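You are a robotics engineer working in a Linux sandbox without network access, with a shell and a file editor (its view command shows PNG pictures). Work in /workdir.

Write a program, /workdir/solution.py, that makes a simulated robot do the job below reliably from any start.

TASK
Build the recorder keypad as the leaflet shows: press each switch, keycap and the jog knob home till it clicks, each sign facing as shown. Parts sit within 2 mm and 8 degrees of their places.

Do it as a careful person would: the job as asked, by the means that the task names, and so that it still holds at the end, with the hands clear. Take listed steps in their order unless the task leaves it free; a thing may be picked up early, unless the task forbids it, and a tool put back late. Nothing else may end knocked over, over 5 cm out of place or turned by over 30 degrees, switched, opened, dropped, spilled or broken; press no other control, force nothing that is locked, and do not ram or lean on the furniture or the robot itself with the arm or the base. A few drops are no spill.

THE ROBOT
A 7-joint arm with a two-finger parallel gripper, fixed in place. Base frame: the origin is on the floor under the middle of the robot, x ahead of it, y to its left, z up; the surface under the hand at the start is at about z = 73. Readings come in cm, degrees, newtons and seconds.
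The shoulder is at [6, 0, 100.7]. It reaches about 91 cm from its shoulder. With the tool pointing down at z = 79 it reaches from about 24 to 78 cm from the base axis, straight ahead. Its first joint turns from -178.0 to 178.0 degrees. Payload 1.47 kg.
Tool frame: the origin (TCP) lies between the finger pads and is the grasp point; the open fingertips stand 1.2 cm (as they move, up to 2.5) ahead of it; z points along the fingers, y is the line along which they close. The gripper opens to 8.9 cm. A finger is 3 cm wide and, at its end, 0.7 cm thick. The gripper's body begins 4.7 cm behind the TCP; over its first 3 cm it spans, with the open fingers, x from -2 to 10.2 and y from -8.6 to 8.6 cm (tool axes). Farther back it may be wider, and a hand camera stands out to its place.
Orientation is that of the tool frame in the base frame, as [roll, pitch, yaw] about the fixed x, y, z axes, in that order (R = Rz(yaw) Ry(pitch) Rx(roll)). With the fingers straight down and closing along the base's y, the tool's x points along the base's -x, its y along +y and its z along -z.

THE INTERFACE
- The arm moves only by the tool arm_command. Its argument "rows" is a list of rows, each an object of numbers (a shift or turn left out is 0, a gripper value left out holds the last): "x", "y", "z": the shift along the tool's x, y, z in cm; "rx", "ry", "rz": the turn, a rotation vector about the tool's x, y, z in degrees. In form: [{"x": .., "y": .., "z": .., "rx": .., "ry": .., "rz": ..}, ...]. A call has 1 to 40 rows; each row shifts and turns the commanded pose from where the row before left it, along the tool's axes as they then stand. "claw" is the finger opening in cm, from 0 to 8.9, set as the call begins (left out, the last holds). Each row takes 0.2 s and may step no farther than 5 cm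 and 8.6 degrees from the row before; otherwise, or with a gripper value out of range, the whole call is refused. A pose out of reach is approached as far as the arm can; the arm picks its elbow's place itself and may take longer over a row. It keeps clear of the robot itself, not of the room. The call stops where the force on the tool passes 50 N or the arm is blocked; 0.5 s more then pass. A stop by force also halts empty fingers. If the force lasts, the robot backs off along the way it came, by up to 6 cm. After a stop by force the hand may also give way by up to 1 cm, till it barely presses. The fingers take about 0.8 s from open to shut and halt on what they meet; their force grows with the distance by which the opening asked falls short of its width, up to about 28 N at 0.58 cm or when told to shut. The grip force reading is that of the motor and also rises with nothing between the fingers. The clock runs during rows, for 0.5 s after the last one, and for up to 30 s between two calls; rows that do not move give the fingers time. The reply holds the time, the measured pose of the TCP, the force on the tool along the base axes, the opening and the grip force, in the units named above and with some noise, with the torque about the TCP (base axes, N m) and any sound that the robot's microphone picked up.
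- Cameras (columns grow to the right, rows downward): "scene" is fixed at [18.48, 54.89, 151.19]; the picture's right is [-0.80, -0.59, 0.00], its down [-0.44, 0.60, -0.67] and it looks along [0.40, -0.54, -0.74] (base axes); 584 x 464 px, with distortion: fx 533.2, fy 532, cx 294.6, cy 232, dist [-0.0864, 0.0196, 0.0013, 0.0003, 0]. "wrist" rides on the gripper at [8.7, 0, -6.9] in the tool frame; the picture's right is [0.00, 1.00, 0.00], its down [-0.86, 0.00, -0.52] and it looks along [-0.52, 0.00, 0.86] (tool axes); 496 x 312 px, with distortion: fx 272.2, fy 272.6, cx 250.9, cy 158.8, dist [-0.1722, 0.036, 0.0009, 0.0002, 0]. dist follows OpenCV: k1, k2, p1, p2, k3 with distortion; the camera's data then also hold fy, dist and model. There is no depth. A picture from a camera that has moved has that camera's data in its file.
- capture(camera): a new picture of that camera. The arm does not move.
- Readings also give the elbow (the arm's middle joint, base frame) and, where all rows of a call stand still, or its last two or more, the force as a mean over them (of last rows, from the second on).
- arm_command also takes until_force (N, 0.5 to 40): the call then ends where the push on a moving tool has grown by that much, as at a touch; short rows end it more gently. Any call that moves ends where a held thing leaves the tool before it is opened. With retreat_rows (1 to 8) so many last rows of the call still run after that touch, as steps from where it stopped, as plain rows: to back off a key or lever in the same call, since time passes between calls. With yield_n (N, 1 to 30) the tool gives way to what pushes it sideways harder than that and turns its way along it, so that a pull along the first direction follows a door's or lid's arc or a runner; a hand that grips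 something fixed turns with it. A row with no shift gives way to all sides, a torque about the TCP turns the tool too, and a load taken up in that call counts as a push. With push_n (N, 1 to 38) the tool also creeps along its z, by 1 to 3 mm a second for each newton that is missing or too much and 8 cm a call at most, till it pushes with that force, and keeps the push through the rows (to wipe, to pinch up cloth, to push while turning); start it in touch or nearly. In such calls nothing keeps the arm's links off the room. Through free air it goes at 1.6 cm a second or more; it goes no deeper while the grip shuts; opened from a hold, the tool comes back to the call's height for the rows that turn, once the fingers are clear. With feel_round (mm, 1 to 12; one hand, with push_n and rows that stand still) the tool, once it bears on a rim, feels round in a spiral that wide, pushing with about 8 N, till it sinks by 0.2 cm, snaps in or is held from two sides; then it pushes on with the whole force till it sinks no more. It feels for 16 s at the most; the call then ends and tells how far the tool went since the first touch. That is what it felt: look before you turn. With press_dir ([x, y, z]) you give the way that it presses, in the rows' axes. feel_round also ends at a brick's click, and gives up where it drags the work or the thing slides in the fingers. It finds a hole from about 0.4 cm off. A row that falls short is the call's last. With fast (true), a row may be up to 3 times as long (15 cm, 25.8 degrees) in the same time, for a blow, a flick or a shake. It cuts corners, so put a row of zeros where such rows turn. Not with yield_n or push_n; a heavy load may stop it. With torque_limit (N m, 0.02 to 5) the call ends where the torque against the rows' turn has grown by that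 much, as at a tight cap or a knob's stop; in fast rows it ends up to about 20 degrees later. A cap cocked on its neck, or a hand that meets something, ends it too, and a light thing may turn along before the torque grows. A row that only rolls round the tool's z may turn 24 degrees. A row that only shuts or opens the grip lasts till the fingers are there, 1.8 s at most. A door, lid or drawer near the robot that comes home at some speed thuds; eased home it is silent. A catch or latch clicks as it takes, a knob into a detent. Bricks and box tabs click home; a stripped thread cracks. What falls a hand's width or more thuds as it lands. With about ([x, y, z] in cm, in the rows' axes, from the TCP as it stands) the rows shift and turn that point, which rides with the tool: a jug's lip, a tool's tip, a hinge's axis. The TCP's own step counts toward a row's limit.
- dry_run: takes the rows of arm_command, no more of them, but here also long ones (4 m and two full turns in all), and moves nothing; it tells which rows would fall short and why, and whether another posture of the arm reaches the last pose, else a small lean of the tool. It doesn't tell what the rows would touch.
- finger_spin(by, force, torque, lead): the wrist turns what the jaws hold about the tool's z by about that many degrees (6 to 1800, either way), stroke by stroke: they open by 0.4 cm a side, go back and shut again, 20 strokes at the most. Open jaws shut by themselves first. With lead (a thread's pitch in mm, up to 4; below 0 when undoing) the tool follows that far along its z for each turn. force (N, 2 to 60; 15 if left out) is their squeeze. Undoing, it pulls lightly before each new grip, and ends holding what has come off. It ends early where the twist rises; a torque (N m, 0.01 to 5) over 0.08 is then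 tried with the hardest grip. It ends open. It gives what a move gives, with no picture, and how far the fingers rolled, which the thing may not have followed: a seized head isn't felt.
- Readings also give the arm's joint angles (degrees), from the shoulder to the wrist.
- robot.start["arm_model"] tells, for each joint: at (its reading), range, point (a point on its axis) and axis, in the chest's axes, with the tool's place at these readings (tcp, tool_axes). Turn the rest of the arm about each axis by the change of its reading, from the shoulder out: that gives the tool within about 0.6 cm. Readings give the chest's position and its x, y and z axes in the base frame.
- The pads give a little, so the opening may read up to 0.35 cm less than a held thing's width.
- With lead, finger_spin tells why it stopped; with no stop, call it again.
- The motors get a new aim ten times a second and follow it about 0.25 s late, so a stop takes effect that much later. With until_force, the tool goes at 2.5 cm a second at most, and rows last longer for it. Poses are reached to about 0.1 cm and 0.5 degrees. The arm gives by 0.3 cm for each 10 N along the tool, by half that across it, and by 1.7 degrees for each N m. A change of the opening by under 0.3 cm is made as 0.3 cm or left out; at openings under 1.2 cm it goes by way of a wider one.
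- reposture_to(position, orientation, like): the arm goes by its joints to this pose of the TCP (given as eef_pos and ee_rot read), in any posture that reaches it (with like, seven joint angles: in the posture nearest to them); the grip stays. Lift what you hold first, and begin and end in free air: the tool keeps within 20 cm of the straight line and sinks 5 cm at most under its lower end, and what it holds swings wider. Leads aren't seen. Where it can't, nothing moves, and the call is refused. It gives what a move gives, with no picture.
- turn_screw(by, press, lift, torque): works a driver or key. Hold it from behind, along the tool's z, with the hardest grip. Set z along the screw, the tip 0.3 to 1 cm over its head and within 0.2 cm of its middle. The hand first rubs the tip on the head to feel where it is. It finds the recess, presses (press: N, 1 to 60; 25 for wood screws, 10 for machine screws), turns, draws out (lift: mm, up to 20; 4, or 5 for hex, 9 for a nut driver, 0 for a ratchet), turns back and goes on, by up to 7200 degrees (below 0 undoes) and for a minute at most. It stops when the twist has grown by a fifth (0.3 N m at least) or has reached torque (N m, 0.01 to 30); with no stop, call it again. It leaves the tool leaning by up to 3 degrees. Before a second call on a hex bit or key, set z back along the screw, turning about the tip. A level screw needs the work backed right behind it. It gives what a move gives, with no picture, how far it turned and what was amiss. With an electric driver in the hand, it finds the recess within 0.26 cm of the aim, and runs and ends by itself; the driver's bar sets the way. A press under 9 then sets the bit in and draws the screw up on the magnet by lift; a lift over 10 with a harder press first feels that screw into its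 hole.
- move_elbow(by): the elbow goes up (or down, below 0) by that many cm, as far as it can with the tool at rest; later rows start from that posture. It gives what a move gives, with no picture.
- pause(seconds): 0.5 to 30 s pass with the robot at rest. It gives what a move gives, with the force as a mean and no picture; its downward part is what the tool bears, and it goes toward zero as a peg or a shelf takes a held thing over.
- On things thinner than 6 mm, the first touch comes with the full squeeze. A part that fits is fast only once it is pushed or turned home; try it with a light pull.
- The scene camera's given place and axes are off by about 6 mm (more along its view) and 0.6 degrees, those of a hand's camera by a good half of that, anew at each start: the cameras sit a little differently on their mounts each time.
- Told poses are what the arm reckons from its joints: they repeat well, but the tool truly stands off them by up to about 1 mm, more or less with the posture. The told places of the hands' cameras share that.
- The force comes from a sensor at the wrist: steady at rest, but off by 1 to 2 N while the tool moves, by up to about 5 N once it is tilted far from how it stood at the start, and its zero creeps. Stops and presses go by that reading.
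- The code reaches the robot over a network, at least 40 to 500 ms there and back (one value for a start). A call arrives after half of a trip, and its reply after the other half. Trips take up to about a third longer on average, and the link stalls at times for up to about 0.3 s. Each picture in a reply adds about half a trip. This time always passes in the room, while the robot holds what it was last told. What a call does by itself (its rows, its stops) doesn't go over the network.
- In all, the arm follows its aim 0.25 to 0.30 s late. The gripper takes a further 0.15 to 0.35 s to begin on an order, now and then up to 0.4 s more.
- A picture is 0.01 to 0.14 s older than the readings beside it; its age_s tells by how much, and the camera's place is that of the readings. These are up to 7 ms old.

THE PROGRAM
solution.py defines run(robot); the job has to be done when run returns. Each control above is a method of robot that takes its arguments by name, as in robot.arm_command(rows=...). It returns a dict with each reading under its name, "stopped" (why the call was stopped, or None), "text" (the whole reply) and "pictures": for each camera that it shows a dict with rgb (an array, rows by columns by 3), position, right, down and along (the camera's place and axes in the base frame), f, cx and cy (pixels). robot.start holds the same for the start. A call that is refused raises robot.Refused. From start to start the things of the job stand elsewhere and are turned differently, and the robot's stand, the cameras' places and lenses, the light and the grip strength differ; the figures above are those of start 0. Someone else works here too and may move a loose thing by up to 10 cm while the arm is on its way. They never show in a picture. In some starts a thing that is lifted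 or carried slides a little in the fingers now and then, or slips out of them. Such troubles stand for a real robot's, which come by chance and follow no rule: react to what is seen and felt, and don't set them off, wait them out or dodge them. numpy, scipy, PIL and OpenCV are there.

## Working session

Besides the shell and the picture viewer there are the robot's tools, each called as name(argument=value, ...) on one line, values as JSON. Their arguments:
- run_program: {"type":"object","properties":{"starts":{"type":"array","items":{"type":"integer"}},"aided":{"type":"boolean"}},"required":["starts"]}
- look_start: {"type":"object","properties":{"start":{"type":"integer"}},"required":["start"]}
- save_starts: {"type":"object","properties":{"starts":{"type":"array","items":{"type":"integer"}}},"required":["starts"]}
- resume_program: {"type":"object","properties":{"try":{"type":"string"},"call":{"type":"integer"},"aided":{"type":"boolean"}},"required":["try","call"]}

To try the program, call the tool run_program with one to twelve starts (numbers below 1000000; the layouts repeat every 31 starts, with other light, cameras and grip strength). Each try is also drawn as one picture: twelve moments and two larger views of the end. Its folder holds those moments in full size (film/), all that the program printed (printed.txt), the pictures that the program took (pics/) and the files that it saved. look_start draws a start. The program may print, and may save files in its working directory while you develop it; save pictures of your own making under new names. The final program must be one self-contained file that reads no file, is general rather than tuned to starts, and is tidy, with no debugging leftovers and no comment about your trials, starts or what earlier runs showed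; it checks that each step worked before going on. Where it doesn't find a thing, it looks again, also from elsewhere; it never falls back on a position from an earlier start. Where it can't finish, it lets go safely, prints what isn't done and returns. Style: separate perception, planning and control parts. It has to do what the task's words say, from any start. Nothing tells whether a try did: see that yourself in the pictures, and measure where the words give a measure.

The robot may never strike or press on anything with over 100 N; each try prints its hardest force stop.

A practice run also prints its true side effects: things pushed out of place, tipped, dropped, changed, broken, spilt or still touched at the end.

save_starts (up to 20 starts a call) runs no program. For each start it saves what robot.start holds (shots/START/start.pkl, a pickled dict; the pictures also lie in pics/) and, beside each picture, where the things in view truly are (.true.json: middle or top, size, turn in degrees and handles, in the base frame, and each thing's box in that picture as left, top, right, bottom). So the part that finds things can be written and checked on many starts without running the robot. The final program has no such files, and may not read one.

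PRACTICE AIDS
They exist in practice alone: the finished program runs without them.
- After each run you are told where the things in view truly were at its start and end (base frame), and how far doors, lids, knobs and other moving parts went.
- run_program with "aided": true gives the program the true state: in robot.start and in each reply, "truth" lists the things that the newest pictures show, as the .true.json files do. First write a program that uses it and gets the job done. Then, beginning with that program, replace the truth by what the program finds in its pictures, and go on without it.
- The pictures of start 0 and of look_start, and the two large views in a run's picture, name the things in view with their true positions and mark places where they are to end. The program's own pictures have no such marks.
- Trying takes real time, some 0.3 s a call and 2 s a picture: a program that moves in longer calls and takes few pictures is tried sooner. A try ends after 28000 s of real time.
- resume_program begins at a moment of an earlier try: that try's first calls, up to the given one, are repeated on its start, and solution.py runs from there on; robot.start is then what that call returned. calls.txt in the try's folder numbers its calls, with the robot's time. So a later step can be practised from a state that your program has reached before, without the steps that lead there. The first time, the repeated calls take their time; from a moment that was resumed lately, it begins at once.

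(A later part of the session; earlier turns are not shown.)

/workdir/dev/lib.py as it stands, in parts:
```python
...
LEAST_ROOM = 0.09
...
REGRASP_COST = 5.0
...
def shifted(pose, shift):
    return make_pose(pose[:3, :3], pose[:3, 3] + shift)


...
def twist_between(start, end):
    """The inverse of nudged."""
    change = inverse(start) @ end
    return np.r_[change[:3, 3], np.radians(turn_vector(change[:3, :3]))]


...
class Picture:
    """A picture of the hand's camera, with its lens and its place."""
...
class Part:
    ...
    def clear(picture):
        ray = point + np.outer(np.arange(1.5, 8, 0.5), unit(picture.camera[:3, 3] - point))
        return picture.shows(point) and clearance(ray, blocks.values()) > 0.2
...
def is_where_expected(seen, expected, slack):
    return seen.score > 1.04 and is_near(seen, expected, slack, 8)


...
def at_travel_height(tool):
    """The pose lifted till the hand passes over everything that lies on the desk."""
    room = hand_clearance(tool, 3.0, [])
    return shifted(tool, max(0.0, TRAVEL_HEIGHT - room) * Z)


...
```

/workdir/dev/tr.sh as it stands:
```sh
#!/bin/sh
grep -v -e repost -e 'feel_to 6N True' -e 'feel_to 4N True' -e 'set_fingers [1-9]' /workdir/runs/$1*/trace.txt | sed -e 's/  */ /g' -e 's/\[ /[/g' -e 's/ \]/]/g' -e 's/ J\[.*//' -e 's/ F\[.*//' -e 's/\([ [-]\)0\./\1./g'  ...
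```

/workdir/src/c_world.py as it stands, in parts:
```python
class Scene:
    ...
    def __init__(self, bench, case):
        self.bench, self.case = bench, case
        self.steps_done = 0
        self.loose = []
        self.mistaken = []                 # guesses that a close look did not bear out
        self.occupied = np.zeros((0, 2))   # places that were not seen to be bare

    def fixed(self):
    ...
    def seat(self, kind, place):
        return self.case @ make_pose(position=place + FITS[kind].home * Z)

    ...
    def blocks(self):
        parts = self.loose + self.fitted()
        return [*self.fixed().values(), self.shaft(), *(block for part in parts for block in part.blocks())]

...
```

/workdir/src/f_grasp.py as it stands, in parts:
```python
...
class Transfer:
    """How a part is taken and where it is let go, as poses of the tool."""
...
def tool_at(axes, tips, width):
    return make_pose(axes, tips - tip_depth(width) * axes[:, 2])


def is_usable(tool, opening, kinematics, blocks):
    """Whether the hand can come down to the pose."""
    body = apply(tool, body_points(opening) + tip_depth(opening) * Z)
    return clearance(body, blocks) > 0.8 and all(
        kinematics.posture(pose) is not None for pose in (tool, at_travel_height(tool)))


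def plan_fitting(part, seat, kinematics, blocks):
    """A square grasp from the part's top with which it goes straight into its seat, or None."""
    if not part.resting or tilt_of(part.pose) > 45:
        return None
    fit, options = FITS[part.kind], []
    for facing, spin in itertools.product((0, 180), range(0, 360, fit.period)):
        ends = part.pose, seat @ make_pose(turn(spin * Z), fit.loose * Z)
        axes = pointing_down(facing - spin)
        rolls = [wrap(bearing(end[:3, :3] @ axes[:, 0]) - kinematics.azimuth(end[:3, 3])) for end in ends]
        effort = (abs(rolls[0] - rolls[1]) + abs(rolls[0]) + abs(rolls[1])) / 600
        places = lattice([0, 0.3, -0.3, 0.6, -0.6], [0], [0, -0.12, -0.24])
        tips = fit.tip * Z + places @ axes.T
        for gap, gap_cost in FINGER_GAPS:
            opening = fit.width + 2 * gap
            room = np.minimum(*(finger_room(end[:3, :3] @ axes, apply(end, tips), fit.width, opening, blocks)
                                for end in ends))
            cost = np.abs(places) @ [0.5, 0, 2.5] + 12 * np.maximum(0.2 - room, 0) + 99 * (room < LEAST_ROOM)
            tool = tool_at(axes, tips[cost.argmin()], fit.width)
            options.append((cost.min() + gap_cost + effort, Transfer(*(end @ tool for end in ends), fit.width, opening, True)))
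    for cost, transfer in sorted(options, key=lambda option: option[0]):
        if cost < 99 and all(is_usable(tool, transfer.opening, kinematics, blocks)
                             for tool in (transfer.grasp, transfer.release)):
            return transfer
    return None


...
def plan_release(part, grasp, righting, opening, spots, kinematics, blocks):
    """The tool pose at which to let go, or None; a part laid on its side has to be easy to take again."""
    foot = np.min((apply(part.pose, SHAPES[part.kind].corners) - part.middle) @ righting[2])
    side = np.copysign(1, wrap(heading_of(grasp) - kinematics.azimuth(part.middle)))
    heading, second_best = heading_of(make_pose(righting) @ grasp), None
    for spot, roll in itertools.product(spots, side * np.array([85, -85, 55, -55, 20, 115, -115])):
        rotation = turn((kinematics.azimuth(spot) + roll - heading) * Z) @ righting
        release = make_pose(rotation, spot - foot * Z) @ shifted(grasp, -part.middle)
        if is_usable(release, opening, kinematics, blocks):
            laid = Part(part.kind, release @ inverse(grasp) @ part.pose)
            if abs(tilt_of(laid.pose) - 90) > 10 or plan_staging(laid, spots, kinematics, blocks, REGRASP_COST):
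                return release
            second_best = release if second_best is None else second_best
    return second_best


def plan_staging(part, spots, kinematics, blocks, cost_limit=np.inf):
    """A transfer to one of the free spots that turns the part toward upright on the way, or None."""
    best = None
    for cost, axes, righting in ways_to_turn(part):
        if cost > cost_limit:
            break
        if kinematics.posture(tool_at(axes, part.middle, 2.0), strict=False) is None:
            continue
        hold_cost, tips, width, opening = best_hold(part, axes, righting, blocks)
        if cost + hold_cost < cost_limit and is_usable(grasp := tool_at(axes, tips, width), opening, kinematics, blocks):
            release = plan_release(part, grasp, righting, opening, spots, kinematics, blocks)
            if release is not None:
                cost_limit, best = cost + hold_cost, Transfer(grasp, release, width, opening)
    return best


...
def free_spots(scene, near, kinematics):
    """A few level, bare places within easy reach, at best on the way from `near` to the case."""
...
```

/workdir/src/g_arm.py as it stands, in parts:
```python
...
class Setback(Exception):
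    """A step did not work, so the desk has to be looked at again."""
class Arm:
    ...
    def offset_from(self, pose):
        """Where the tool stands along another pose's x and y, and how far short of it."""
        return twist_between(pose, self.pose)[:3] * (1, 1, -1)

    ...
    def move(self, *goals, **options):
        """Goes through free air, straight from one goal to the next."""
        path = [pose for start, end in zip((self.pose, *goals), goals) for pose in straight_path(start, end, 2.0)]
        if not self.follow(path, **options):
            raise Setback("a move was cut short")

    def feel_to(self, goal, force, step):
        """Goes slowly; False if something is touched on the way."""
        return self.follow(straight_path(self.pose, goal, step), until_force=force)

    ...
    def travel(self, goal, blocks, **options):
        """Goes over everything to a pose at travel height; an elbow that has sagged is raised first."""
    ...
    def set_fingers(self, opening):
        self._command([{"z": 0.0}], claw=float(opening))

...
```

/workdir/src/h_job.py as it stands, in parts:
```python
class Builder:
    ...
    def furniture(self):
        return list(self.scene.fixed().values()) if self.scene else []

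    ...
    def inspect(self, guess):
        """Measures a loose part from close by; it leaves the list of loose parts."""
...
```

```bash
cd /workdir && cat src/g_arm.py src/h_job.py dev/trace.py dev/build.sh dev/ts.sh
```

```text
# ======================================================================================
# Control
# ======================================================================================


class Setback(Exception):
    """A step did not work, so the desk has to be looked at again."""


class Arm:
    """Moves the hand and keeps its latest readings."""

    def __init__(self, robot):
        self.robot, self.kinematics, self.calibration = robot, Kinematics(robot.start), Calibration()
        self.clicked = False
        self._note(robot.start)

    def _note(self, reply):
        """Takes the readings; True if the call was not stopped."""
        self.pose = make_pose(Rotation.from_euler("xyz", reply["ee_rot"], degrees=True).as_matrix(), reply["eef_pos"])
        self.joints, self.opening = np.array(reply["joint angles"]), reply["gripper_width"]
        self.clicked |= "snap" in str(reply.get("heard"))
        return not reply.get("stopped")

    def _command(self, rows, **options):
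        try:
            reply = self.robot.arm_command(rows=rows, **options)
        except self.robot.Refused as refusal:
            raise Setback(f"a move was refused ({refusal})") from refusal
        ran_through = self._note(reply)
        if "left the tool" in str(reply.get("stopped")):
            raise Setback("it slipped out of the fingers")
        return ran_through

    def offset_from(self, pose):
        """Where the tool stands along another pose's x and y, and how far short of it."""
        return twist_between(pose, self.pose)[:3] * (1, 1, -1)

    def follow(self, path, **options):
        twists = [twist_between(start, end) for start, end in zip([self.pose] + path, path)]
        rows = [dict(zip(("x", "y", "z", "rx", "ry", "rz"), np.r_[twist[:3], np.degrees(twist[3:])].tolist()))
                for twist in twists]
        return all(self._command(rows[first:first + 40], **options) for first in range(0, len(rows), 40))

    def move(self, *goals, **options):
        """Goes through free air, straight from one goal to the next."""
        path = [pose for start, end in zip((self.pose, *goals), goals) for pose in straight_path(start, end, 2.0)]
        if not self.follow(path, **options):
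            raise Setback("a move was cut short")

    def feel_to(self, goal, force, step):
        """Goes slowly; False if something is touched on the way."""
        return self.follow(straight_path(self.pose, goal, step), until_force=force)

    def centre_on(self, goal, directions):
        """Trims the tool's place along the directions. It bobs, as a tiny move alone is not carried out."""
        for _ in range(5):
            error = goal[:3, 3] - self.pose[:3, 3]
            if np.abs(error @ directions).max() < 0.033:
                break
            self.move(shifted(self.pose, 0.6 * error + 0.2 * Z), shifted(self.pose, 0.6 * error))

    def reposture(self, goal):
        like = self.kinematics.posture(goal)
        if like is not None:
            angles = Rotation.from_matrix(goal[:3, :3]).as_euler("xyz", degrees=True)
            with contextlib.suppress(self.robot.Refused):
                self._note(self.robot.reposture_to(position=goal[:3, 3].tolist(), orientation=angles.tolist(),
                                                   like=like.tolist()))

    def travel(self, goal, blocks, **options):
        """Goes over everything to a pose at travel height; an elbow that has sagged is raised first."""
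        high = shifted(at_travel_height(self.pose), 5 * Z)
        if abs(self.joints[2]) > 28 and hand_clearance(high, self.opening, blocks) > 8:
            self.move(high)
            self.reposture(high)
        start = at_travel_height(self.pose)
        path = straight_path(self.pose, start, 2.0) if start[2, 3] > self.pose[2, 3] + 0.3 else []
        if not self.follow(path + plan_travel(start, self.joints, goal, self.kinematics, blocks) + [goal], **options):
            raise Setback("a move was cut short")

    def set_fingers(self, opening):
        self._command([{"z": 0.0}], claw=float(opening))

    def push(self, force):
        """Presses along the fingers and gives way sideways, so that the light case is not dragged."""
        self._command([{"z": 0.0}] * 6, push_n=force, yield_n=1)

    def look(self):
        data = self.robot.capture(camera="wrist")["pictures"]["wrist"]
        return Picture(data, self.pose, self.opening, self.calibration)


class Builder:
    """Works through the leaflet's steps."""

    def __init__(self, robot):
        self.arm = Arm(robot)
        self.kinematics = self.arm.kinematics
        self.scene = None
        self.held = None    # the part in the fingers, with its pose in the tool's axes
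        self.surveys = itertools.count()
        self.aim_error = np.zeros(3)    # where the seats were felt to be, from where they were seen (tool axes)

    def furniture(self):
        return list(self.scene.fixed().values()) if self.scene else []

    def look_from(self, view, **options):
        self.arm.travel(view, self.furniture(), **options)
        return self.arm.look()

    def aim_at(self, target, tool, **options):
        return self.look_from(plan_aim(target, tool, self.kinematics, self.furniture()), **options)

    def look_over(self, board):
        views = plan_survey(board, self.arm.pose, next(self.surveys), self.kinematics, self.furniture())
        return [self.look_from(view, claw=0) for view in views]

    def look_around(self, case):
        views = plan_circuit(case[:3, 3], self.arm.pose, self.kinematics, self.furniture())
        return [self.look_from(view) for view in views]

    def get_bearings(self):
        """Finds the board from high up, then all on and around it; the case serves to calibrate the camera."""
        calibration, side = self.arm.calibration, np.copysign(1, self.arm.pose[1, 3])
        places = lattice([54], side * np.array([18, -18, -45, 45]), [DESK_Z])
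        views = plan_sweep(places, np.copysign([90, 45, 0], -self.arm.joints[6]), 45, self.kinematics, [])
        self.arm.reposture(views[0])
        overview = [self.look_from(views[0], claw=0)]
        for view in views[1:]:
            overview.append(self.look_from(view))
            calibration.cast = colour_cast(overview)
            if (board := find_board(overview)) is not None:
                break
        else:
            raise Setback("the work board is not in sight")
        pictures = self.look_over(board)
        if (case := find_case(overview + pictures, 0)) is None:
            raise Setback("the case is not in sight")
        if (case := calibrate(pictures, self.look_around(case), case)) is None:
            self.arm.calibration = Calibration()
            raise Setback("the views of the case do not agree")
        calibration.margin = 3
        self.scene = Scene(Bench(overview + pictures), case)
        self.scene.take_stock(pictures)

    def survey(self):
        """Looks over the whole desk for the case and the loose parts."""
        if self.scene is None:
            return self.get_bearings()
        scene, pictures = self.scene, self.look_over(self.scene.bench.board)
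        if (case := find_case(pictures, scene.steps_done)) is None:
            raise Setback("the case is not in sight")
        if np.abs(apply(case, KEY_PLACES) - apply(scene.case, KEY_PLACES)).max() > 0.25:
            scene.case, _ = fit_edges(self.look_around(case), case, case_edges(scene.steps_done),
                                      (1, 1, 1, 0.1, 0.1, 0.1))
        scene.take_stock(pictures)

    def inspect(self, guess):
        """Measures a loose part from close by; it leaves the list of loose parts."""
        scene, pictures, part = self.scene, [], None
        scene.loose.remove(guess)
        for view in plan_views(guess.middle, self.arm.pose, self.kinematics, self.furniture(), 3):
            pictures.append(self.look_from(view))
            if len(pictures) > 1:
                part = confirm(pictures, guess, scene.fixed())
                if part is not None and part.resting and tilt_of(part.pose) < 1:
                    break
        if part is None or any(np.linalg.norm(part.middle - other.middle) < 0.6 for other in scene.fitted()):
            scene.mistaken.append(guess)
            raise Setback("it is not where it was seen")
        return part

    def pick(self, part, transfer):
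        """Takes the part; gives the tool pose at which to let go, corrected for how it was taken."""
        arm = self.arm
        seen = sight(self.aim_at(part.middle, transfer.grasp, claw=transfer.opening), part)
        if not is_where_expected(seen, part, 0.35):
            raise Setback("it has moved")
        grasp = shifted(transfer.grasp, seen.middle - part.middle)
        closing = grasp[:3, 1]
        near = shifted(grasp, 2.0 * unit(Z - closing[2] * closing))
        arm.move(at_travel_height(near), near)
        if not arm.feel_to(grasp, 4, 0.3) and np.linalg.norm(arm.pose[:3, 3] - grasp[:3, 3]) > 0.3:
            raise Setback("the fingers met something on their way down")
        arm.centre_on(grasp, closing)
        arm.set_fingers(0)
        square_on = abs(transfer.width - FITS[part.kind].width) < 0.02
        if arm.opening < 0.5 or square_on and abs(arm.opening - transfer.width) > (0.08 if transfer.final else 0.3):
            arm.set_fingers(transfer.opening)
            raise Setback("the fingers did not get a proper hold")
        off = make_pose(position=twist_between(grasp, arm.pose)[:3] * (1, 0, 1))
        self.held = Part(part.kind, inverse(transfer.grasp @ off) @ part.pose)
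        arm.move(*straight_path(arm.pose, near, 0.7), at_travel_height(near))
        return transfer.release @ off

    def set_down(self, release, opening):
        """Lowers the held part till it touches, and lets go."""
        arm = self.arm
        arm.travel(at_travel_height(release), self.furniture())
        arm.move(shifted(release, 2.5 * Z))
        if arm.feel_to(shifted(release, 0.4 * Z), 4, 0.4):
            arm.feel_to(shifted(release, -0.5 * Z), 2, 0.07)
        self.scene.loose.insert(0, Part(self.held.kind, arm.pose @ self.held.pose))
        self.let_go(opening)

    def let_go(self, opening):
        self.arm.set_fingers(opening)
        self.held = None
        self.arm.move(shifted(self.arm.pose, 0.7 * Z), at_travel_height(shifted(self.arm.pose, Z)))

    def clear_hand(self):
        """Puts down what the fingers still hold, and lifts the hand."""
        if self.held is not None and self.arm.opening > 0.5:
            spot = free_spots(self.scene, self.arm.pose[:3, 3], self.kinematics)[0]
            self.set_down(plan_parking(self.held, spot, self.kinematics), min(self.arm.opening + 1, 8.9))
        self.held = None
        self.arm.move(at_travel_height(self.arm.pose))

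    def stage(self, part):
        """Moves a part to a free spot and turns it toward upright; False if the hand cannot get at it."""
        spots = free_spots(self.scene, part.middle, self.kinematics)
        transfer = plan_staging(part, spots, self.kinematics, self.scene.blocks())
        if transfer is not None:
            self.set_down(self.pick(part, transfer), transfer.width + 1)
        return transfer is not None

    def put_in(self, release, place):
        """Checks the held part and the case in one picture, and lowers the part into its seat."""
        scene, in_case = self.scene, inverse(self.scene.case) @ release
        picture = self.aim_at(apply(scene.case, place), release)
        if has_slid(picture, self.held):
            raise Setback("it has slid in the fingers")
        if not scene.follow_case(picture, place):
            raise Setback("the case has moved")
        offset = self.feel_for_seat(scene.case @ in_case @ make_pose(position=self.aim_error))
        self.aim_error = np.clip(self.aim_error + offset * (0.3, 0.7, 0), -0.15, 0.15)

    def feel_for_seat(self, release):
        """Sets the held part down at one spot after another till it sinks in; gives that spot's offset."""
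        arm, fit, up = self.arm, FITS[self.held.kind], -release[:3, 2]
        drop, offset, misses = fit.entry - fit.loose, np.zeros(3), []
        near, deep_enough = shifted(release, (drop + 1.2) * up), max(0.12, 0.45 * drop)
        arm.move(at_travel_height(near), near)
        while len(misses) < PROBES:
            goal = release @ make_pose(position=offset)
            over = shifted(goal, (drop + 0.3) * up)
            if not arm.feel_to(over, 6, 0.3) and not misses:
                break
            arm.centre_on(over, goal[:3, :2])
            arm.feel_to(shifted(goal, -0.25 * up), 2.5, 0.06)
            if arm.offset_from(release)[2] > deep_enough:
                arm.push(SEATING_FORCE)
            if (reached := arm.offset_from(release))[2] < deep_enough or arm.clicked:
                return offset
            misses.append(reached)
            deep_enough = max(deep_enough, min(reached[2] - 0.75 * drop, 0.35))
            deepest = min(misses, key=lambda miss: miss[2])
            offset = deepest * (1, 1, 0) if deepest[2] < deep_enough and len(misses) % 2 else likeliest_seat(misses)
        raise Setback("it does not go into its seat")

    def press_home(self, part):
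        """Presses on the part with the shut fingers, harder and harder till it clicks."""
        arm, axes = self.arm, self.arm.pose[:3, :3]
        picture = self.aim_at(part.middle, arm.pose, claw=0)
        seen = sight(picture, part, np.eye(6)[:2], SEATED_SHAPES)
        if not arm.clicked and not is_where_expected(seen, part, 0.25):
            raise Setback("it does not sit straight")
        if not arm.clicked and not faces_right(picture, seen):
            raise Setback("its sign faces the wrong way")
        up, along = self.scene.case[:3, 2], self.scene.case[:3, 0]
        top = tool_at(turn(swing(axes[:, 2], -up)) @ axes,
                      seen.middle + SHAPES[part.kind].height / 2 * up + 0.25 * along, 0.0)
        near = shifted(top, 0.45 * up)
        arm.move(at_travel_height(near), near)
        if arm.feel_to(shifted(top, -0.5 * up), 2, 0.08):
            raise Setback("it is no longer in its seat")
        for force in PRESS_FORCES:
            if not arm.clicked:
                arm.push(force)
        self.scene.steps_done += arm.clicked
        arm.move(*straight_path(arm.pose, near, 0.2), shifted(at_travel_height(near), Z))
        if not arm.clicked:
            raise Setback("it did not click")

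    def attempt(self, kind, place):
        """One handling toward a step: the part goes into its seat, or first to a free spot."""
        scene = self.scene
        seat = scene.seat(kind, place)
        guesses = scene.in_the_way(place) + [part for part in scene.loose if part.kind == kind]
        if not guesses:
            scene.mistaken.clear()
            raise Setback("it is not in sight")
        part = self.inspect(guesses[0])
        transfer = plan_fitting(part, seat, self.kinematics, scene.blocks()) if part.kind == kind else None
        if transfer is not None:
            self.arm.clicked = False
            self.put_in(self.pick(part, transfer), place)
            placed = Part(kind, self.arm.pose @ self.held.pose)
            self.let_go(transfer.opening)
            self.press_home(placed)
        elif not self.stage(part):
            self.make_room(part)

    def make_room(self, part):
        """Moves away the nearest neighbour of a part that the hand cannot get at."""
        loose = self.scene.loose
        others = [other for other in loose if np.linalg.norm(other.middle - part.middle) < 5]
        loose.append(part)
        if not others or not self.stage(self.inspect(others[0])):
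            self.scene.mistaken.append(part)
            raise Setback("the hand cannot get at it")

    def steps_done(self):
        return self.scene.steps_done if self.scene else 0

    def build(self):
        stale, attempts = True, [0] * len(STEPS)
        while (step := self.steps_done()) < len(STEPS) and attempts[step] < ATTEMPTS:
            attempts[step] += 1
            try:
                if stale:
                    self.clear_hand()
                    self.survey()
                    stale = False
                self.attempt(*STEPS[step])
            except Setback as setback:
                print(f"{step_name(step)}: {setback}; looking again")
                stale = True

    def withdraw(self):
        with contextlib.suppress(Setback):
            self.clear_hand()
        self.arm.follow(straight_path(self.arm.pose, shifted(self.arm.pose, 10 * Z), 2.0))


def step_name(index):
    kind = STEPS[index][0]
    return f"switch {index + 1}" if kind == "switch" else "jog knob" if kind == "knob" else f"{kind} keycap"


def run(robot):
    builder = Builder(robot)
    builder.build()
    builder.withdraw()
    left = [step_name(index) for index in range(builder.steps_done(), len(STEPS))]
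    print("Not done: " + ", ".join(left) if left else "The keypad is built: all 13 parts clicked home.")


# ---------------- development only: records calls and traces steps ----------------
import pickle, time, traceback
_log = open('trace.txt', 'w', buffering=1); _rec = []; _T = {'t': 0, 'truth': [], 'pic': 0}
np.set_printoptions(suppress=True, precision=2, linewidth=200)
def _say(*a): print(f"[{len(_rec)} {_T['t']:.0f}s p{_T['pic']}]", *a, file=_log)
class _Proxy:
    def __init__(s, robot): s.r = robot; s.start = robot.start; s.Refused = robot.Refused
    def __getattr__(s, name):
        def call(**kw):
            try: r = getattr(s.r, name)(**kw)
            except s.r.Refused as e:
                _rec.append((name, kw, str(e))); _say('REFUSED', name, str(e)[:200]); raise
            _rec.append((name, kw, dict(r, pictures={c: dict(p, rgb=None) for c, p in (r.get('pictures') or {}).items()}))); _T['t'] = r.get('t', _T['t'])
            if name == 'capture': _T['truth'] = r.get('truth', []); _T['pic'] += 1
            if name == 'reposture_to': _say('  repost', np.round(r['joint angles']))
            if r.get('heard'): _say('  heard', r['heard'], kw.get('push_n'))
            if r.get('stopped') and 'as much as was asked' not in str(r['stopped']): _say('  STOP', str(r['stopped'])[:200], r['ft_force'])
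            return r
        return call
def _near(p):
    T = [t for t in _T['truth'] if 'yaw' in t and p.kind in t['name'] and 'holder' not in t['name']]
    if not T: return ''
    t = min(T, key=lambda t: np.linalg.norm(p.middle - t['centre']))
    return f"| err{p.middle - t['centre']} y{t['yaw']:.0f} T{t['tilt']} {t['foot_top_z']}"
def _p(p): return 'None' if p is None else f"{p.kind}{p.middle} y{bearing(p.pose[:3,0]):.0f} T{tilt_of(p.pose):.0f}{'r' if p.resting else ''} s{p.score:.1f}"
_kept = []
def _keep(name, r, a):
    if name in ('sight', 'confirm'):
        P = a[0] if name == 'confirm' else [a[0]]; c = P[0].calibration
        _kept.append(dict(name=name, last=_T['pic'], n=len(P), kind=a[1].kind, pose=a[1].pose, out=None if r is None else r.pose, hand=name == 'sight' and len(a) == 3, seated=len(a) == 4, cal=(c.correction, c.margin, c.cast)))
    if name == 'take_stock':
        b = a[0].bench; c = a[1][0].calibration
        _kept.append(dict(name=name, last=_T['pic'], n=len(a[1]), bench=(b.board, b.holder, b.leaflet), case=a[0].case, done=a[0].steps_done, cal=(c.correction, c.margin, c.cast), tools=[p.tool for p in a[1]]))
def _wrap(owner, name, after):
    f = owner[name] if isinstance(owner, dict) else getattr(owner, name)
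    def g(*a, **k):
        t0 = time.process_time(); r = f(*a, **k); _keep(name, r, a); _say(' ', name, after(r, *a), f'{time.process_time()-t0:.0f}s' if time.process_time()-t0 > 3 else ''); return r
    owner.__setitem__(name, g) if isinstance(owner, dict) else setattr(owner, name, g)
def _tr(t, p): return 'None' if t is None else f"h{heading_of(t.grasp):.0f}>{heading_of(t.release):.0f} lean{180-tilt_of(t.grasp):.0f}>{180-tilt_of(t.release):.0f} w{t.width:.2f} o{t.opening:.2f} in{(inverse(t.grasp)@p.pose)[:3,3]} T>{tilt_of(t.release@inverse(t.grasp)@p.pose):.0f} at{t.release[:2,3]}"
_G = globals()
_wrap(_G, 'confirm', lambda r, P, g, *a: f"{len(P)} {_p(r)} {_near(r or g)}")
_wrap(_G, 'sight', lambda r, P, p, *a: f"{'HAND' if len(a)==1 else ''} d{(r.middle-p.middle)@P.tool[:3,:3]} a{np.linalg.norm(turn_vector(p.pose[:3,:3].T@r.pose[:3,:3])):.1f} s{r.score:.2f} {_near(r)}")
_wrap(_G, 'plan_fitting', lambda r, p, *a: _tr(r, p))
_wrap(_G, 'plan_staging', lambda r, p, *a: _tr(r, p))
_wrap(_G, 'fit_edges', lambda r, P, p, *a: f"{len(P)} {r[0][:3,3]} y{bearing(r[0][:3,0]):.1f} T{tilt_of(r[0]):.1f} d{twist_between(p,r[0])[:3]} share {r[1]:.2f}")
_wrap(Scene, 'take_stock', lambda r, s, P: ' '.join(f'{p.kind[:3]}{p.middle[:2].round()}{p.score:.1f}' for p in s.loose))
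_wrap(Arm, 'feel_to', lambda r, a, g, f, st: f"{f}N {r} e{twist_between(g,a.pose)[:3]} F{_rec[-1][2]['ft_force']}")
_wrap(Arm, 'set_fingers', lambda r, a, w: f"{w:.2f}>{a.opening} J{a.joints.round()}")
_wrap(Arm, 'offset_from', lambda r, a, p: f'{r}')
_attempt = Builder.attempt
def _att(s, kind, place):
    _say('ATTEMPT', step_name(s.steps_done()))
    try: return _attempt(s, kind, place)
    except Setback as e:
        _say('SETBACK', e); _T['n'] = _T.get('n', 0) + 1
        if _T['n'] > MAX_SETBACKS: raise RuntimeError('too many setbacks')
        raise
Builder.attempt = _att
MAX_SETBACKS = 6
_run = run
def run(robot):
    try: _run(_Proxy(robot))
    except Exception: _say(traceback.format_exc()[-(30 if _T.get('n',0)>MAX_SETBACKS else 900):])
    finally:
        pickle.dump((dict(robot.start), _rec, _kept), open('rec.pkl', 'wb'))
#!/bin/sh
# build.sh [dev|final]
cd /workdir; cat src/[a-z]_*.py > dev/lib.py
[ "$1" = dev ] && cat dev/lib.py dev/trace.py > solution.py
[ "$1" = final ] && cp dev/lib.py solution.py
python -m pyflakes dev/lib.py 2>/dev/null; true
#!/bin/sh
# one line per attempt
sh /workdir/dev/tr.sh $1 | python3 -c "
import sys,re
out=''
for l in sys.stdin:
    m=re.match(r'\[(\d+) (\d+)s p(\d+)\] (.*)',l)
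    if not m: out+='\n'+l.rstrip(); continue
    n,t,p,r=m.groups(); w=r.split()
    if w[0]=='ATTEMPT': out+=f'\n{n} {t}s p{p} {w[1][:3]}{w[2] if w[2].isdigit() else str()}:'
    elif w[0]=='confirm': c=re.search(r'T\S+ s\S+',r); out=re.sub(r' C2\(\S+ \S+\)\S*$','',out)+f' C{w[1]}({c.group() if c else None})'+''.join(re.findall(r'\|.*(T\d+)',r))
    elif w[0].startswith('plan_') and w[1]!='None': out+=f' {w[0][5:8]}({w[1]} {w[2][4:]} {w[4]})'
    elif w[0]=='sight':
        d=re.search(r'd\[(.*?)\] a(\S+) s(\S+)',r); v=[float(x+'0') for x in d[1].split()]; out+=f' {\"H\" if w[1]==\"HAND\" else \"S\"}({sum(x*x for x in v)**.5:.2f},{float(d[2]):.0f},{float(d[3]):.1f})'.replace('(0.','(.')
    elif w[0]=='offset_from': v=[round(100*float(x+'0')) for x in re.search(r'\[(.*?)\]',r)[1].split()]; v=' <%d,%d,%d>'%tuple(v); out+=v*(not out.endswith(v))
    elif w[:2]==['feel_to','2.5N']: pass
    elif w[0]=='feel_to': out+=f' f{w[1][:-1]}'+(w[2][0] if w[2]=='True' else '')+'='+r.split(']')[0].split()[-1]
    elif w[0]=='set_fingers': out+=' g'+w[1].split('>')[1]
    elif w[0]=='heard': out+=f' {w[1]}@{w[-1]}'
    elif w[0]=='fit_edges':
        if w[1]=='1': out+=' case'+r.split('share')[1].split()[0]
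    elif w[0]=='take_stock': out+=' stock '+' '.join(re.sub(r'\[.*?\]','',' '.join(w[1:])).split())
    elif not w[0].startswith('plan_'): out+=' '+r.strip()[:70]
print(out)"
```

```bash
cd /workdir && python - <<'EOF'
import re
def sub(path, old, new, count=1):
    s = open(path).read()
    assert s.count(old) >= 1, (path, old)
    assert count != 1 or s.count(old) == 1, (path, old, s.count(old))
    open(path, 'w').write(s.replace(old, new))

sub('src/c_world.py', """        self.occupied = np.zeros((0, 2))   # places that were not seen to be bare
""", """        self.failed_grasps = []
        self.occupied = np.zeros((0, 2))   # places that were not seen to be bare
""")
sub('src/f_grasp.py', '''def plan_fitting(part, seat, kinematics, blocks):''', '''def is_repeat(grasp, failed):
    twists = (twist_between(grasp, other) for other in failed)
    return any(np.linalg.norm(twist[:3]) < 1.0 and np.linalg.norm(twist[3:]) < 0.25 for twist in twists)


def plan_fitting(part, seat, kinematics, blocks, failed=()):''')
sub('src/f_grasp.py', '''            options.append((cost.min() + gap_cost + effort, Transfer(*(end @ tool for end in ends), fit.width, opening, True)))
    for cost, transfer in sorted(options, key=lambda option: option[0]):
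        if cost < 99 and all(is_usable(tool, transfer.opening, kinematics, blocks)
                             for tool in (transfer.grasp, transfer.release)):
            return transfer
''', '''            transfer = Transfer(ends[0] @ tool, ends[1] @ tool, fit.width, opening, final=True)
            if room.max() >= LEAST_ROOM and not is_repeat(transfer.grasp, failed):
                options.append((cost.min() + gap_cost + effort, transfer))
    for _, transfer in sorted(options, key=lambda option: option[0]):
        if all(is_usable(tool, transfer.opening, kinematics, blocks) for tool in (transfer.grasp, transfer.release)):
            return transfer
''')
sub('src/f_grasp.py', '''or plan_staging(laid, spots, kinematics, blocks, REGRASP_COST):''', '''or plan_staging(laid, spots, kinematics, blocks, (), REGRASP_COST):''')
sub('src/f_grasp.py', '''def plan_staging(part, spots, kinematics, blocks, cost_limit=np.inf):''', '''def plan_staging(part, spots, kinematics, blocks, failed=(), cost_limit=np.inf):''')
sub('src/f_grasp.py', '''        if cost + hold_cost < cost_limit and is_usable(grasp := tool_at(axes, tips, width), opening, kinematics, blocks):
''', '''        if cost + hold_cost >= cost_limit:
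            continue
        grasp = tool_at(axes, tips, width)
        if not is_repeat(grasp, failed) and is_usable(grasp, opening, kinematics, blocks):
''')

sub('src/g_arm.py', '''        self.clicked |= "snap" in str(reply.get("heard"))
        return not reply.get("stopped")
''', '''        self._listen(reply)
        return not reply.get("stopped")

    def _listen(self, reply):
        self.clicked |= "snap" in str(reply.get("heard"))
''')
sub('src/g_arm.py', '''        data = self.robot.capture(camera="wrist")["pictures"]["wrist"]
        return Picture(data, self.pose, self.opening, self.calibration)
''', '''        reply = self.robot.capture(camera="wrist")
        self._listen(reply)
        return Picture(reply["pictures"]["wrist"], self.pose, self.opening, self.calibration)
''')

sub('src/h_job.py', '''        if not arm.feel_to(grasp, 4, 0.3) and np.linalg.norm(arm.pose[:3, 3] - grasp[:3, 3]) > 0.3:
            raise Setback''', '''        if not arm.feel_to(grasp, 4, 0.3) and np.linalg.norm(arm.offset_from(grasp)) > 0.3:
            self.scene.failed_grasps.append(grasp)
            raise Setback''')
sub('src/h_job.py', '''            arm.set_fingers(transfer.opening)
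            raise Setback("the fingers did not''', '''            arm.set_fingers(transfer.opening)
            self.scene.failed_grasps.append(grasp)
            raise Setback("the fingers did not''')
sub('src/h_job.py', '''        arm = self.arm
        arm.travel(at_travel_height(release), self.furniture())
        arm.move(shifted(release, 2.5 * Z))
        if arm.feel_to(shifted(release, 0.4 * Z), 4, 0.4):
            arm.feel_to(shifted(release, -0.5 * Z), 2, 0.07)
        self.scene.loose.insert''', '''        arm, scene = self.arm, self.scene
        arm.travel(at_travel_height(release), self.furniture())
        if arm.feel_to(shifted(release, 0.4 * Z), 4, 0.4):
            arm.feel_to(shifted(release, -0.5 * Z), 2, 0.07)
        elif arm.pose[2, 3] > release[2, 3] + 1.2:
            scene.occupied = np.vstack([scene.occupied, release[:2, 3]])
            raise Setback("something lies where it was to be put down")
        scene.loose.insert''')
sub('src/h_job.py', '''        spots = free_spots(self.scene, part.middle, self.kinematics)
        transfer = plan_staging(part, spots, self.kinematics, self.scene.blocks())
''', '''        spots = free_spots(self.scene, part.middle, self.kinematics)
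        transfer = plan_staging(part, spots, self.kinematics, self.scene.blocks(), self.scene.failed_grasps)
''')
sub('src/h_job.py', '''            arm.feel_to(shifted(goal, -0.25 * up), 2.5, 0.06)
''', '''            if arm.feel_to(shifted(goal, -0.6 * up), 2.5, 0.06):
                break
''')
sub('src/h_job.py', '''is_where_expected(seen, part, 0.25)''', '''is_where_expected(seen, part, 0.3)''')
sub('src/h_job.py', '''        seat = scene.seat(kind, place)
        guesses =''', '''        guesses =''')
sub('src/h_job.py', '''            scene.mistaken.clear()
            raise Setback("it is not in sight")
        part = self.inspect(guesses[0])
        transfer = plan_fitting(part, seat, self.kinematics, scene.blocks()) if part.kind == kind else None
        if transfer''', '''            scene.mistaken.clear()
            scene.failed_grasps.clear()
            raise Setback("it is not in sight")
        part, transfer = self.inspect(guesses[0]), None
        if part.kind == kind:
            transfer = plan_fitting(part, scene.seat(kind, place), self.kinematics, scene.blocks(), scene.failed_grasps)
        if transfer''')
EOF
sh dev/build.sh dev; grep -h "feel_to 2.5N" runs/021*/trace.txt runs/024*/trace.txt | cut -c1-110; awk 'length>120 {print FILENAME": "FNR": "length}' src/*.py; ls runs | tail -5; df -h /workdir | tail -1
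```

```text
[53 78s p20]   feel_to 2.5N False e[ 0.02  0.01 -0.45] F[0.2, -0.2, 0.1] 
[59 85s p20]   feel_to 2.5N False e[-0.    0.   -0.45] F[0.1, -0.6, 0.3] 
[63 90s p20]   feel_to 2.5N False e[ 0.01 -0.03 -0.51] F[-0.1, -0.3, 0.7] 
[67 96s p20]   feel_to 2.5N False e[-0.    0.   -0.52] F[0.0, -0.4, 0.5] 
[72 102s p20]   feel_to 2.5N False e[ 0.03 -0.03 -0.43] F[-0.3, -0.4, 0.4] 
[76 108s p20]   feel_to 2.5N False e[ 0.03  0.   -0.16] F[0.4, -0.2, 0.5] 
[102 145s p25]   feel_to 2.5N False e[ 0.02 -0.01 -0.66] F[-0.3, 0.3, 0.7] 
[105 149s p25]   feel_to 2.5N False e[ 0.01 -0.01 -0.63] F[0.2, -0.3, 0.1] 
[108 153s p25]   feel_to 2.5N False e[-0.01 -0.03 -0.68] F[-0.1, -0.4, 0.2] 
[112 157s p25]   feel_to 2.5N False e[-0.04 -0.   -0.72] F[-0.6, -0.4, 0.8] 
[117 163s p25]   feel_to 2.5N False e[-0.01 -0.02 -0.73] F[0.2, -0.4, 0.7] 
[124 170s p25]   feel_to 2.5N False e[-0.02 -0.04 -0.72] F[0.2, -0.4, 0.6] 
[127 175s p25]   feel_to 2.5N False e[ 0.04  0.03 -0.37] F[0.2, -0.5, 0.6] 
[152 211s p30]   feel_to 2.5N False e[ 0.02  0.02 -0.59] F[0.1, -0.3, 0.3] 
[156 215s p30]   feel_to 2.5N False e[-0.    0.01 -0.58] F[0.0, -0.3, 0.4] 
[161 221s p30]   feel_to 2.5N False e[ 0.02 -0.02 -0.64] F[-0.1, -0.3, 0.4] 
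[164 225s p30]   feel_to 2.5N False e[-0.   -0.   -0.71] F[-0.2, -0.4, 0.9] 
[168 230s p30]   feel_to 2.5N False e[ 0.07 -0.06 -0.55] F[-0.2, 0.0, 0.7] 
[172 236s p30]   feel_to 2.5N False e[ 0.06  0.02 -0.31] F[-0.2, 0.6, 1.2] 
[200 274s p35]   feel_to 2.5N False e[-0.   -0.03 -0.56] F[0.1, -0.1, 0.5] 
[205 280s p35]   feel_to 2.5N False e[-0.04 -0.03 -0.55] F[-0.3, -0.6, 0.5] 
[208 284s p35]   feel_to 2.5N False e[-0.   -0.   -0.71] F[0.3, -0.4, 1.1] 
[211 288s p35]   feel_to 2.5N False e[-0.01  0.02 -0.67] F[-0.1, -0.5, 1.0] 
[215 293s p35]   feel_to 2.5N False e[ 0.03  0.02 -0.6 ] F[-0.3, -0.5, 0.4] 
[218 298s p35]   feel_to 2.5N False e[ 0.03 -0.   -0.34] F[0.0, 0.0, 1.2] 
[276 382s p51]   feel_to 2.5N False e[ 0.04 -0.02 -0.61] F[0.2, 0.0, 0.6] 
[280 387s p51]   feel_to 2.5N False e[ 0.01 -0.03 -0.63] F[0.1, -0.2, 0.6] 
[282 389s p51]   feel_to 2.5N False e[-0.03  0.03 -0.7 ] F[-0.1, -0.4, 1.0] 
[284 391s p51]   feel_to 2.5N False e[ 0.02 -0.02 -0.7 ] F[-0.1, 0.0, 0.6] 
[288 396s p51]   feel_to 2.5N False e[ 0.    0.05 -0.73] F[0.3, -0.1, 1.0] 
[290 399s p51]   feel_to 2.5N False e[ 0.08 -0.04 -0.55] F[0.1, 0.4, 0.4] 
[294 404s p51]   feel_to 2.5N False e[ 0.    0.01 -0.36] F[0.2, 0.0, 0.7] 
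[361 505s p64]   feel_to 2.5N False e[ 0.03 -0.03 -0.58] F[-0.1, 0.1, 0.3] 
[364 509s p64]   feel_to 2.5N False e[ 0.03  0.03 -0.65] F[0.2, -0.3, 0.4] 
[371 516s p64]   feel_to 2.5N False e[-0.02  0.   -0.7 ] F[0.1, -0.2, 0.7] 
[373 519s p64]   feel_to 2.5N False e[ 0.06 -0.05 -0.67] F[-0.2, -0.5, 0.5] 
[375 522s p64]   feel_to 2.5N False e[ 0.    0.   -0.74] F[0.1, -0.5, 1.0] 
[378 525s p64]   feel_to 2.5N False e[ 0.1   0.01 -0.58] F[-0.1, 0.5, 0.2] 
[381 530s p64]   feel_to 2.5N False e[ 0.02  0.01 -0.37] F[0.2, -0.3, 0.9] 
[426 603s p72]   feel_to 2.5N False e[ 0.    0.04 -0.25] F[0.2, -0.5, 0.8] 
[454 645s p77]   feel_to 2.5N False e[ 0.08 -0.02 -0.22] F[-0.3, 0.0, 0.7] 
[483 685s p82]   feel_to 2.5N False e[-0.   -0.06 -0.35] F[-0.9, -0.1, -0.1] 
[509 725s p87]   feel_to 2.5N False e[-0.01  0.05 -0.29] F[-1.0, -1.8, -0.2] 
[535 766s p92]   feel_to 2.5N False e[ 0.02 -0.03 -0.14] F[-0.1, -0.8, 0.9] 
[560 799s p97]   feel_to 2.5N False e[ 0.02 -0.04 -0.35] F[0.3, -0.6, 0.2] 
[591 845s p102]   feel_to 2.5N False e[-0.01 -0.02 -0.96] F[0.2, -0.3, 0.0] 
[596 852s p102]   feel_to 2.5N False e[-0.08 -0.03 -0.96] F[-0.2, -1.0, 0.1] 
[601 858s p102]   feel_to 2.5N False e[ 0.02 -0.05 -1.01] F[-0.2, -0.6, -0.4] 
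[605 864s p102]   feel_to 2.5N False e[ 0.05 -0.07 -1.02] F[0.0, -0.7, -0.2] 
[609 869s p102]   feel_to 2.5N False e[ 0.02 -0.03 -1.  ] F[0.3, 0.0, -0.4] 
[612 876s p102]   feel_to 2.5N False e[ 0.02 -0.   -0.21] F[0.4, -0.6, 0.4] 
[69 124s p23]   feel_to 2.5N False e[ 0.06  0.02 -0.37] F[0.3, -0.6, 0.0] 
[96 173s p28]   feel_to 2.5N False e[ 0.02  0.   -0.76] F[0.0, 0.0, -0.1] 
[102 182s p28]   feel_to 2.5N False e[ 0.   -0.01 -0.78] F[-0.5, -0.4, 1.1] 
[107 189s p28]   feel_to 2.5N False e[ 0.05  0.02 -0.69] F[0.1, -0.6, 0.7] 
[148 262s p41]   feel_to 2.5N False e[-0.   -0.04 -0.48] F[0.0, 0.2, -0.4] 
[178 318s p46]   feel_to 2.5N False e[ 0.02  0.   -0.52] F[1.0, -1.0, 0.0] 
[207 367s p51]   feel_to 2.5N False e[-0.01 -0.02 -0.35] F[0.0, -0.4, 0.7] 
[238 424s p56]   feel_to 2.5N False e[ 0.06 -0.03 -0.46] F[1.0, -0.4, 0.0] 
[280 497s p70]   feel_to 2.5N False e[ 0.04 -0.01 -0.33] F[-0.7, -0.6, 1.1] 
[407 729s p105]   feel_to 2.5N True e[ 0.01 -0.06 -0.11] F[0.5, -0.3, 1.5] 
[433 777s p110]   feel_to 2.5N False e[ 0.   -0.   -0.29] F[-0.5, -0.3, 0.8] 
[464 834s p115]   feel_to 2.5N False e[-0.02  0.   -0.54] F[-0.1, 0.2, 0.4] 
[469 842s p115]   feel_to 2.5N False e[-0.05 -0.01 -0.32] F[-0.1, 0.0, 0.7] 
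[495 888s p120]   feel_to 2.5N False e[ 0.04 -0.03 -0.28] F[-0.9, -0.1, 0.9] 
[524 937s p125]   feel_to 2.5N False e[-0.01 -0.04 -0.22] F[0.2, -0.3, 1.2] 
[569 1018s p133]   feel_to 2.5N False e[ 0.   -0.02 -0.28] F[0.0, -0.4, 1.2] 
[596 1064s p138]   feel_to 2.5N False e[ 0.06 -0.02 -0.18] F[0.1, -0.1, 1.7] 
[643 1154s p147]   feel_to 2.5N False e[-0.05 -0.02 -0.77] F[-0.7, 0.1, 0.1] 
src/c_parts.py: 25: 126
src/c_parts.py: 167: 121
src/f_grasp.py: 87: 121
020_start0
021_start16
022_start84
023_start84
024_start84
/dev/vda        252G  2.1G   80G   3% /
```

run_program(starts=[100], aided=true)

```text
start 100: the program ran to its end; ended at 1056 s after 672 calls; force stops 0; side effects: none; picture: runs/025_start100/film.png
truly, at the start (base frame, cm): keypad case middle [53.0, 2.7, 75.3], turned 180.0 degrees; key switch middle [61.2, 9.4, 74.8], turned 22.0 degrees; key switch middle [75.1, 26.7, 74.0], turned 18.0 degrees; key switch middle [75.3, 11.7, 74.0], turned 141.0 degrees; key switch middle [74.5, 20.0, 73.8], turned 68.0 degrees; key switch middle [73.9, -0.9, 74.0], turned 120.0 degrees; key switch middle [68.1, -4.6, 74.8], turned -84.0 degrees; white keycap middle [67.9, 1.2, 74.3], turned 171.0 degrees; blue keycap middle [50.0, 41.1, 74.3], turned 77.0 degrees; black keycap middle [45.5, 43.1, 73.5], turned 32.0 degrees; green keycap middle [54.7, -11.9, 74.3], turned -147.0 degrees; yellow keycap middle [65.5, 32.0, 74.3], turned 112.0 degrees; red keycap middle [63.4, -10.3, 74.3], turned -93.0 degrees; jog knob middle [62.6, 41.2, 74.5], turned -161.0 degrees; orange patch plug middle [73.2, -8.9, 73.6], turned 180.0 degrees; blue work board middle [60.0, 17.3, 73.4], turned -90.0 degrees
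truly, at the end (base frame, cm): keypad case middle [53.0, 2.7, 75.3], turned -180.0 degrees; white keycap middle [61.6, 2.1, 77.4], turned 180.0 degrees; blue keycap middle [59.2, 2.1, 77.4], turned 180.0 degrees; black keycap middle [56.8, 2.1, 77.3], turned -1.0 degrees; green keycap middle [54.4, 2.1, 77.3], turned -180.0 degrees; yellow keycap middle [52.0, 2.1, 77.3], turned 0.0 degrees; red keycap middle [49.6, 2.1, 77.2], turned -91.0 degrees; jog knob middle [45.4, 2.5, 76.6], turned -164.0 degrees; blue work board middle [60.0, 17.3, 73.4], turned -90.0 degrees; switch holder middle [68.5, 17.3, 74.4], turned -90.0 degrees; orange patch plug middle [73.2, -8.9, 73.6], turned 180.0 degrees; orange patch plug middle [77.4, -8.9, 73.6], turned 180.0 degrees; orange patch lead middle [75.3, -18.9, 73.3]; blue patch plug middle [81.6, -8.9, 73.6], turned 180.0 degrees
switch 3: it is not where it was seen; looking again
switch 6: it is not in sight; looking again
blue keycap: it has slid in the fingers; looking again
black keycap: it slipped out of the fingers; looking again
jog knob: the fingers did not get a proper hold; looking again
jog knob: the fingers did not get a proper hold; looking again
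The keypad is built: all 13 parts clicked home.
```

```bash
cd /workdir && sh dev/ts.sh 025
```

```text
 stock kno31.4 whi10.6 blu9.7 gre9.6 red8.9 yel8.7 bla4.4 swi6.1 swi5.8 swi5.7 swi5.4 swi4.5 5s
38 50s p16 swi1: C3(T90r s5.9)T90 sta(h103>103 60>30 o2.46) sta(h158>103 10>10 o2.46) S(.02,0,2.7) g1.55 f2=-.51
55 89s p20 swi1: C3(T90r s7.3)T90 sta(h103>106 60>30 o2.46) S(.04,1,2.2) g1.55 f2=-.47
74 120s p24 swi1: C2(T0r s6.4)T0 fit(h14>-0 0>1 o2.46) S(.04,1,2.8) g1.55 H(.01,3,1.1) case.91 case1.00 <-1,-3,28> <4,-3,1> S(.05,0,1.2) f2=-.55 snap@14
108 170s p29 swi2: C2(T0r s4.8)T0 fit(h140>0 0>1 o2.46) S(.02,1,1.9) g1.55 H(.03,6,1.1) case.91 case.96 <5,-2,10> S(.06,0,1.1) f2=-.5 snap@14
134 214s p34 swi3: C2(None)T0 C3(None)T0 SETBACK it is not where it was seen stock kno31.9 whi10.6 blu9.7 gre9.5 red8.9 yel8.6 bla4.3 swi5.9 swi5.6 swi4.4 6s
159 241s p45 swi3: C3(T90r s5.7)T90 sta(h-80>100 60>30 o2.46) sta(h88>100 0>0 o2.46) S(.04,0,1.9) g1.55 f2=-.49
181 287s p49 swi3: C3(T90r s6.8)T90 sta(h-80>103 60>30 o2.46) S(.05,0,2.4) g1.55 f2=-.44
200 327s p53 swi3: C2(T0r s6.4)T0 fit(h13>-0 0>1 o2.46) S(.08,0,2.8) g1.55 H(.06,5,1.1) case.94 case1.00 <6,-1,34> <-10,-7,-2> S(.08,0,1.1) f2=-.61 snap@14
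231 372s p58 swi4: C2(T0r s6.5)T0 fit(h-68>-0 0>1 o2.46) S(.05,0,3.2) g1.55 H(.03,2,1.1) case.86 case1.00 <-6,5,48> <12,-1,6> S(.14,0,1.1) f2=-.54 snap@14
262 418s p63 swi5: C2(T0r s5.3)T0 sta(h18>-67 20>20 o2.46) S(.05,0,2.9) g1.6 f2=-.41
278 448s p66 swi5: C2(T0r s5.6)T0 fit(h23>-0 0>1 o2.46) S(.06,1,3.2) g1.55 H(.04,3,1.3) case.85 case1.00 <1,-2,1> S(.03,0,1.1) f2=-.6 snap@14
305 489s p71 swi6: SETBACK it is not in sight stock kno30.8 whi10.9 gre9.5 red9.1 blu9.0 yel8.7 bla6.8 swi5.9 4s
322 508s p79 swi6: C2(T0r s7.0)T0 fit(h7>0 0>1 o2.46) S(.03,0,2.9) g1.55 H(.05,6,1.4) case.85 case.75 <2,-5,13> S(.08,0,1.1) f2=-.49 snap@14
348 556s p84 whi: C2(T0r s10.4)T0 fit(h-8>0 0>1 o2.70) S(.03,1,2.0) g1.81 H(.06,0,1.0) case.81 case1.00 <0,-3,-8> S(.06,0,1.5) f2=-.59 snap@18
377 597s p89 blu: C2(T0r s10.0)T0 fit(h-103>-0 0>1 o2.70) S(.07,1,2.3) g1.81 H(.18,3,1.2) SETBACK it has slid in the fingers f2=-.41 stock kno29.8 gre9.7 red8.8 yel8.7 blu8.6 bla7.5 4s
416 656s p101 blu: C2(T0r s9.8)T0 fit(h60>-0 0>1 o2.70) S(.04,1,2.2) g1.81 H(.04,1,1.1) case.82 case1.00 <1,-1,-14> S(.04,0,1.3) f2=-.63 snap@18
444 703s p106 bla: C2(T0r s9.4)T0 fit(h32>-0 0>1 o2.70) S(.01,0,2.4) g1.81 STOP stopped in row 6: the held thing left the tool; the commanded pos SETBACK it slipped out of the fingers stock kno31.6 gre9.9 red8.8 yel8.7 bla7.0 5s
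471 737s p117 bla: C2(T0r s9.3)T0 fit(h34>-0 0>1 o2.70) S(.02,0,2.4) g1.81 H(.02,3,1.1) case.82 case.97 <-5,0,22> <4,-2,-3> S(.07,0,1.2) f2=-.54 snap@18
502 795s p122 gre: C2(T0r s10.1)T0 fit(h33>-0 0>1 o2.70) S(.05,0,2.2) g1.81 H(.12,1,1.1) case.78 case1.00 <0,-3,-14> S(.04,0,1.2) f2=-.67 snap@14
530 834s p127 yel: C2(T0r s9.3)T0 fit(h112>-0 0>1 o2.70) S(.04,0,2.2) g1.81 H(.10,6,1.1) case.78 case.93 <-2,-4,3> S(.09,0,1.2) f2=-.49 snap@14
560 880s p132 red: C2(T0r s9.7)T0 fit(h-3>-0 0>1 o2.70) S(.02,0,2.5) g1.81 H(.08,2,1.2) case.85 case.90 <2,-3,-5> S(.08,0,1.4) f2=-.59 snap@18
585 918s p137 jog: C2(T0r s29.4)T0 fit(h30>0 0>1 o5.10) S(.01,2,3.7) g4.12 SETBACK the fingers did not get a proper hold stock kno31.0 3s
614 954s p148 jog: C2(T0r s30.9)T0 fit(h54>0 0>1 o5.10) S(.05,3,2.7) g4.12 SETBACK the fingers did not get a proper hold stock kno29.4 4s
641 995s p159 jog: C2(T0r s29.5)T0 fit(h0>0 0>1 o5.10) S(.04,1,3.9) g4.16 H(.05,2,1.3) case.90 case.00 <3,-4,81> <16,-7,0> S(.11,0,2.0) f2=-.59 snap@18
```

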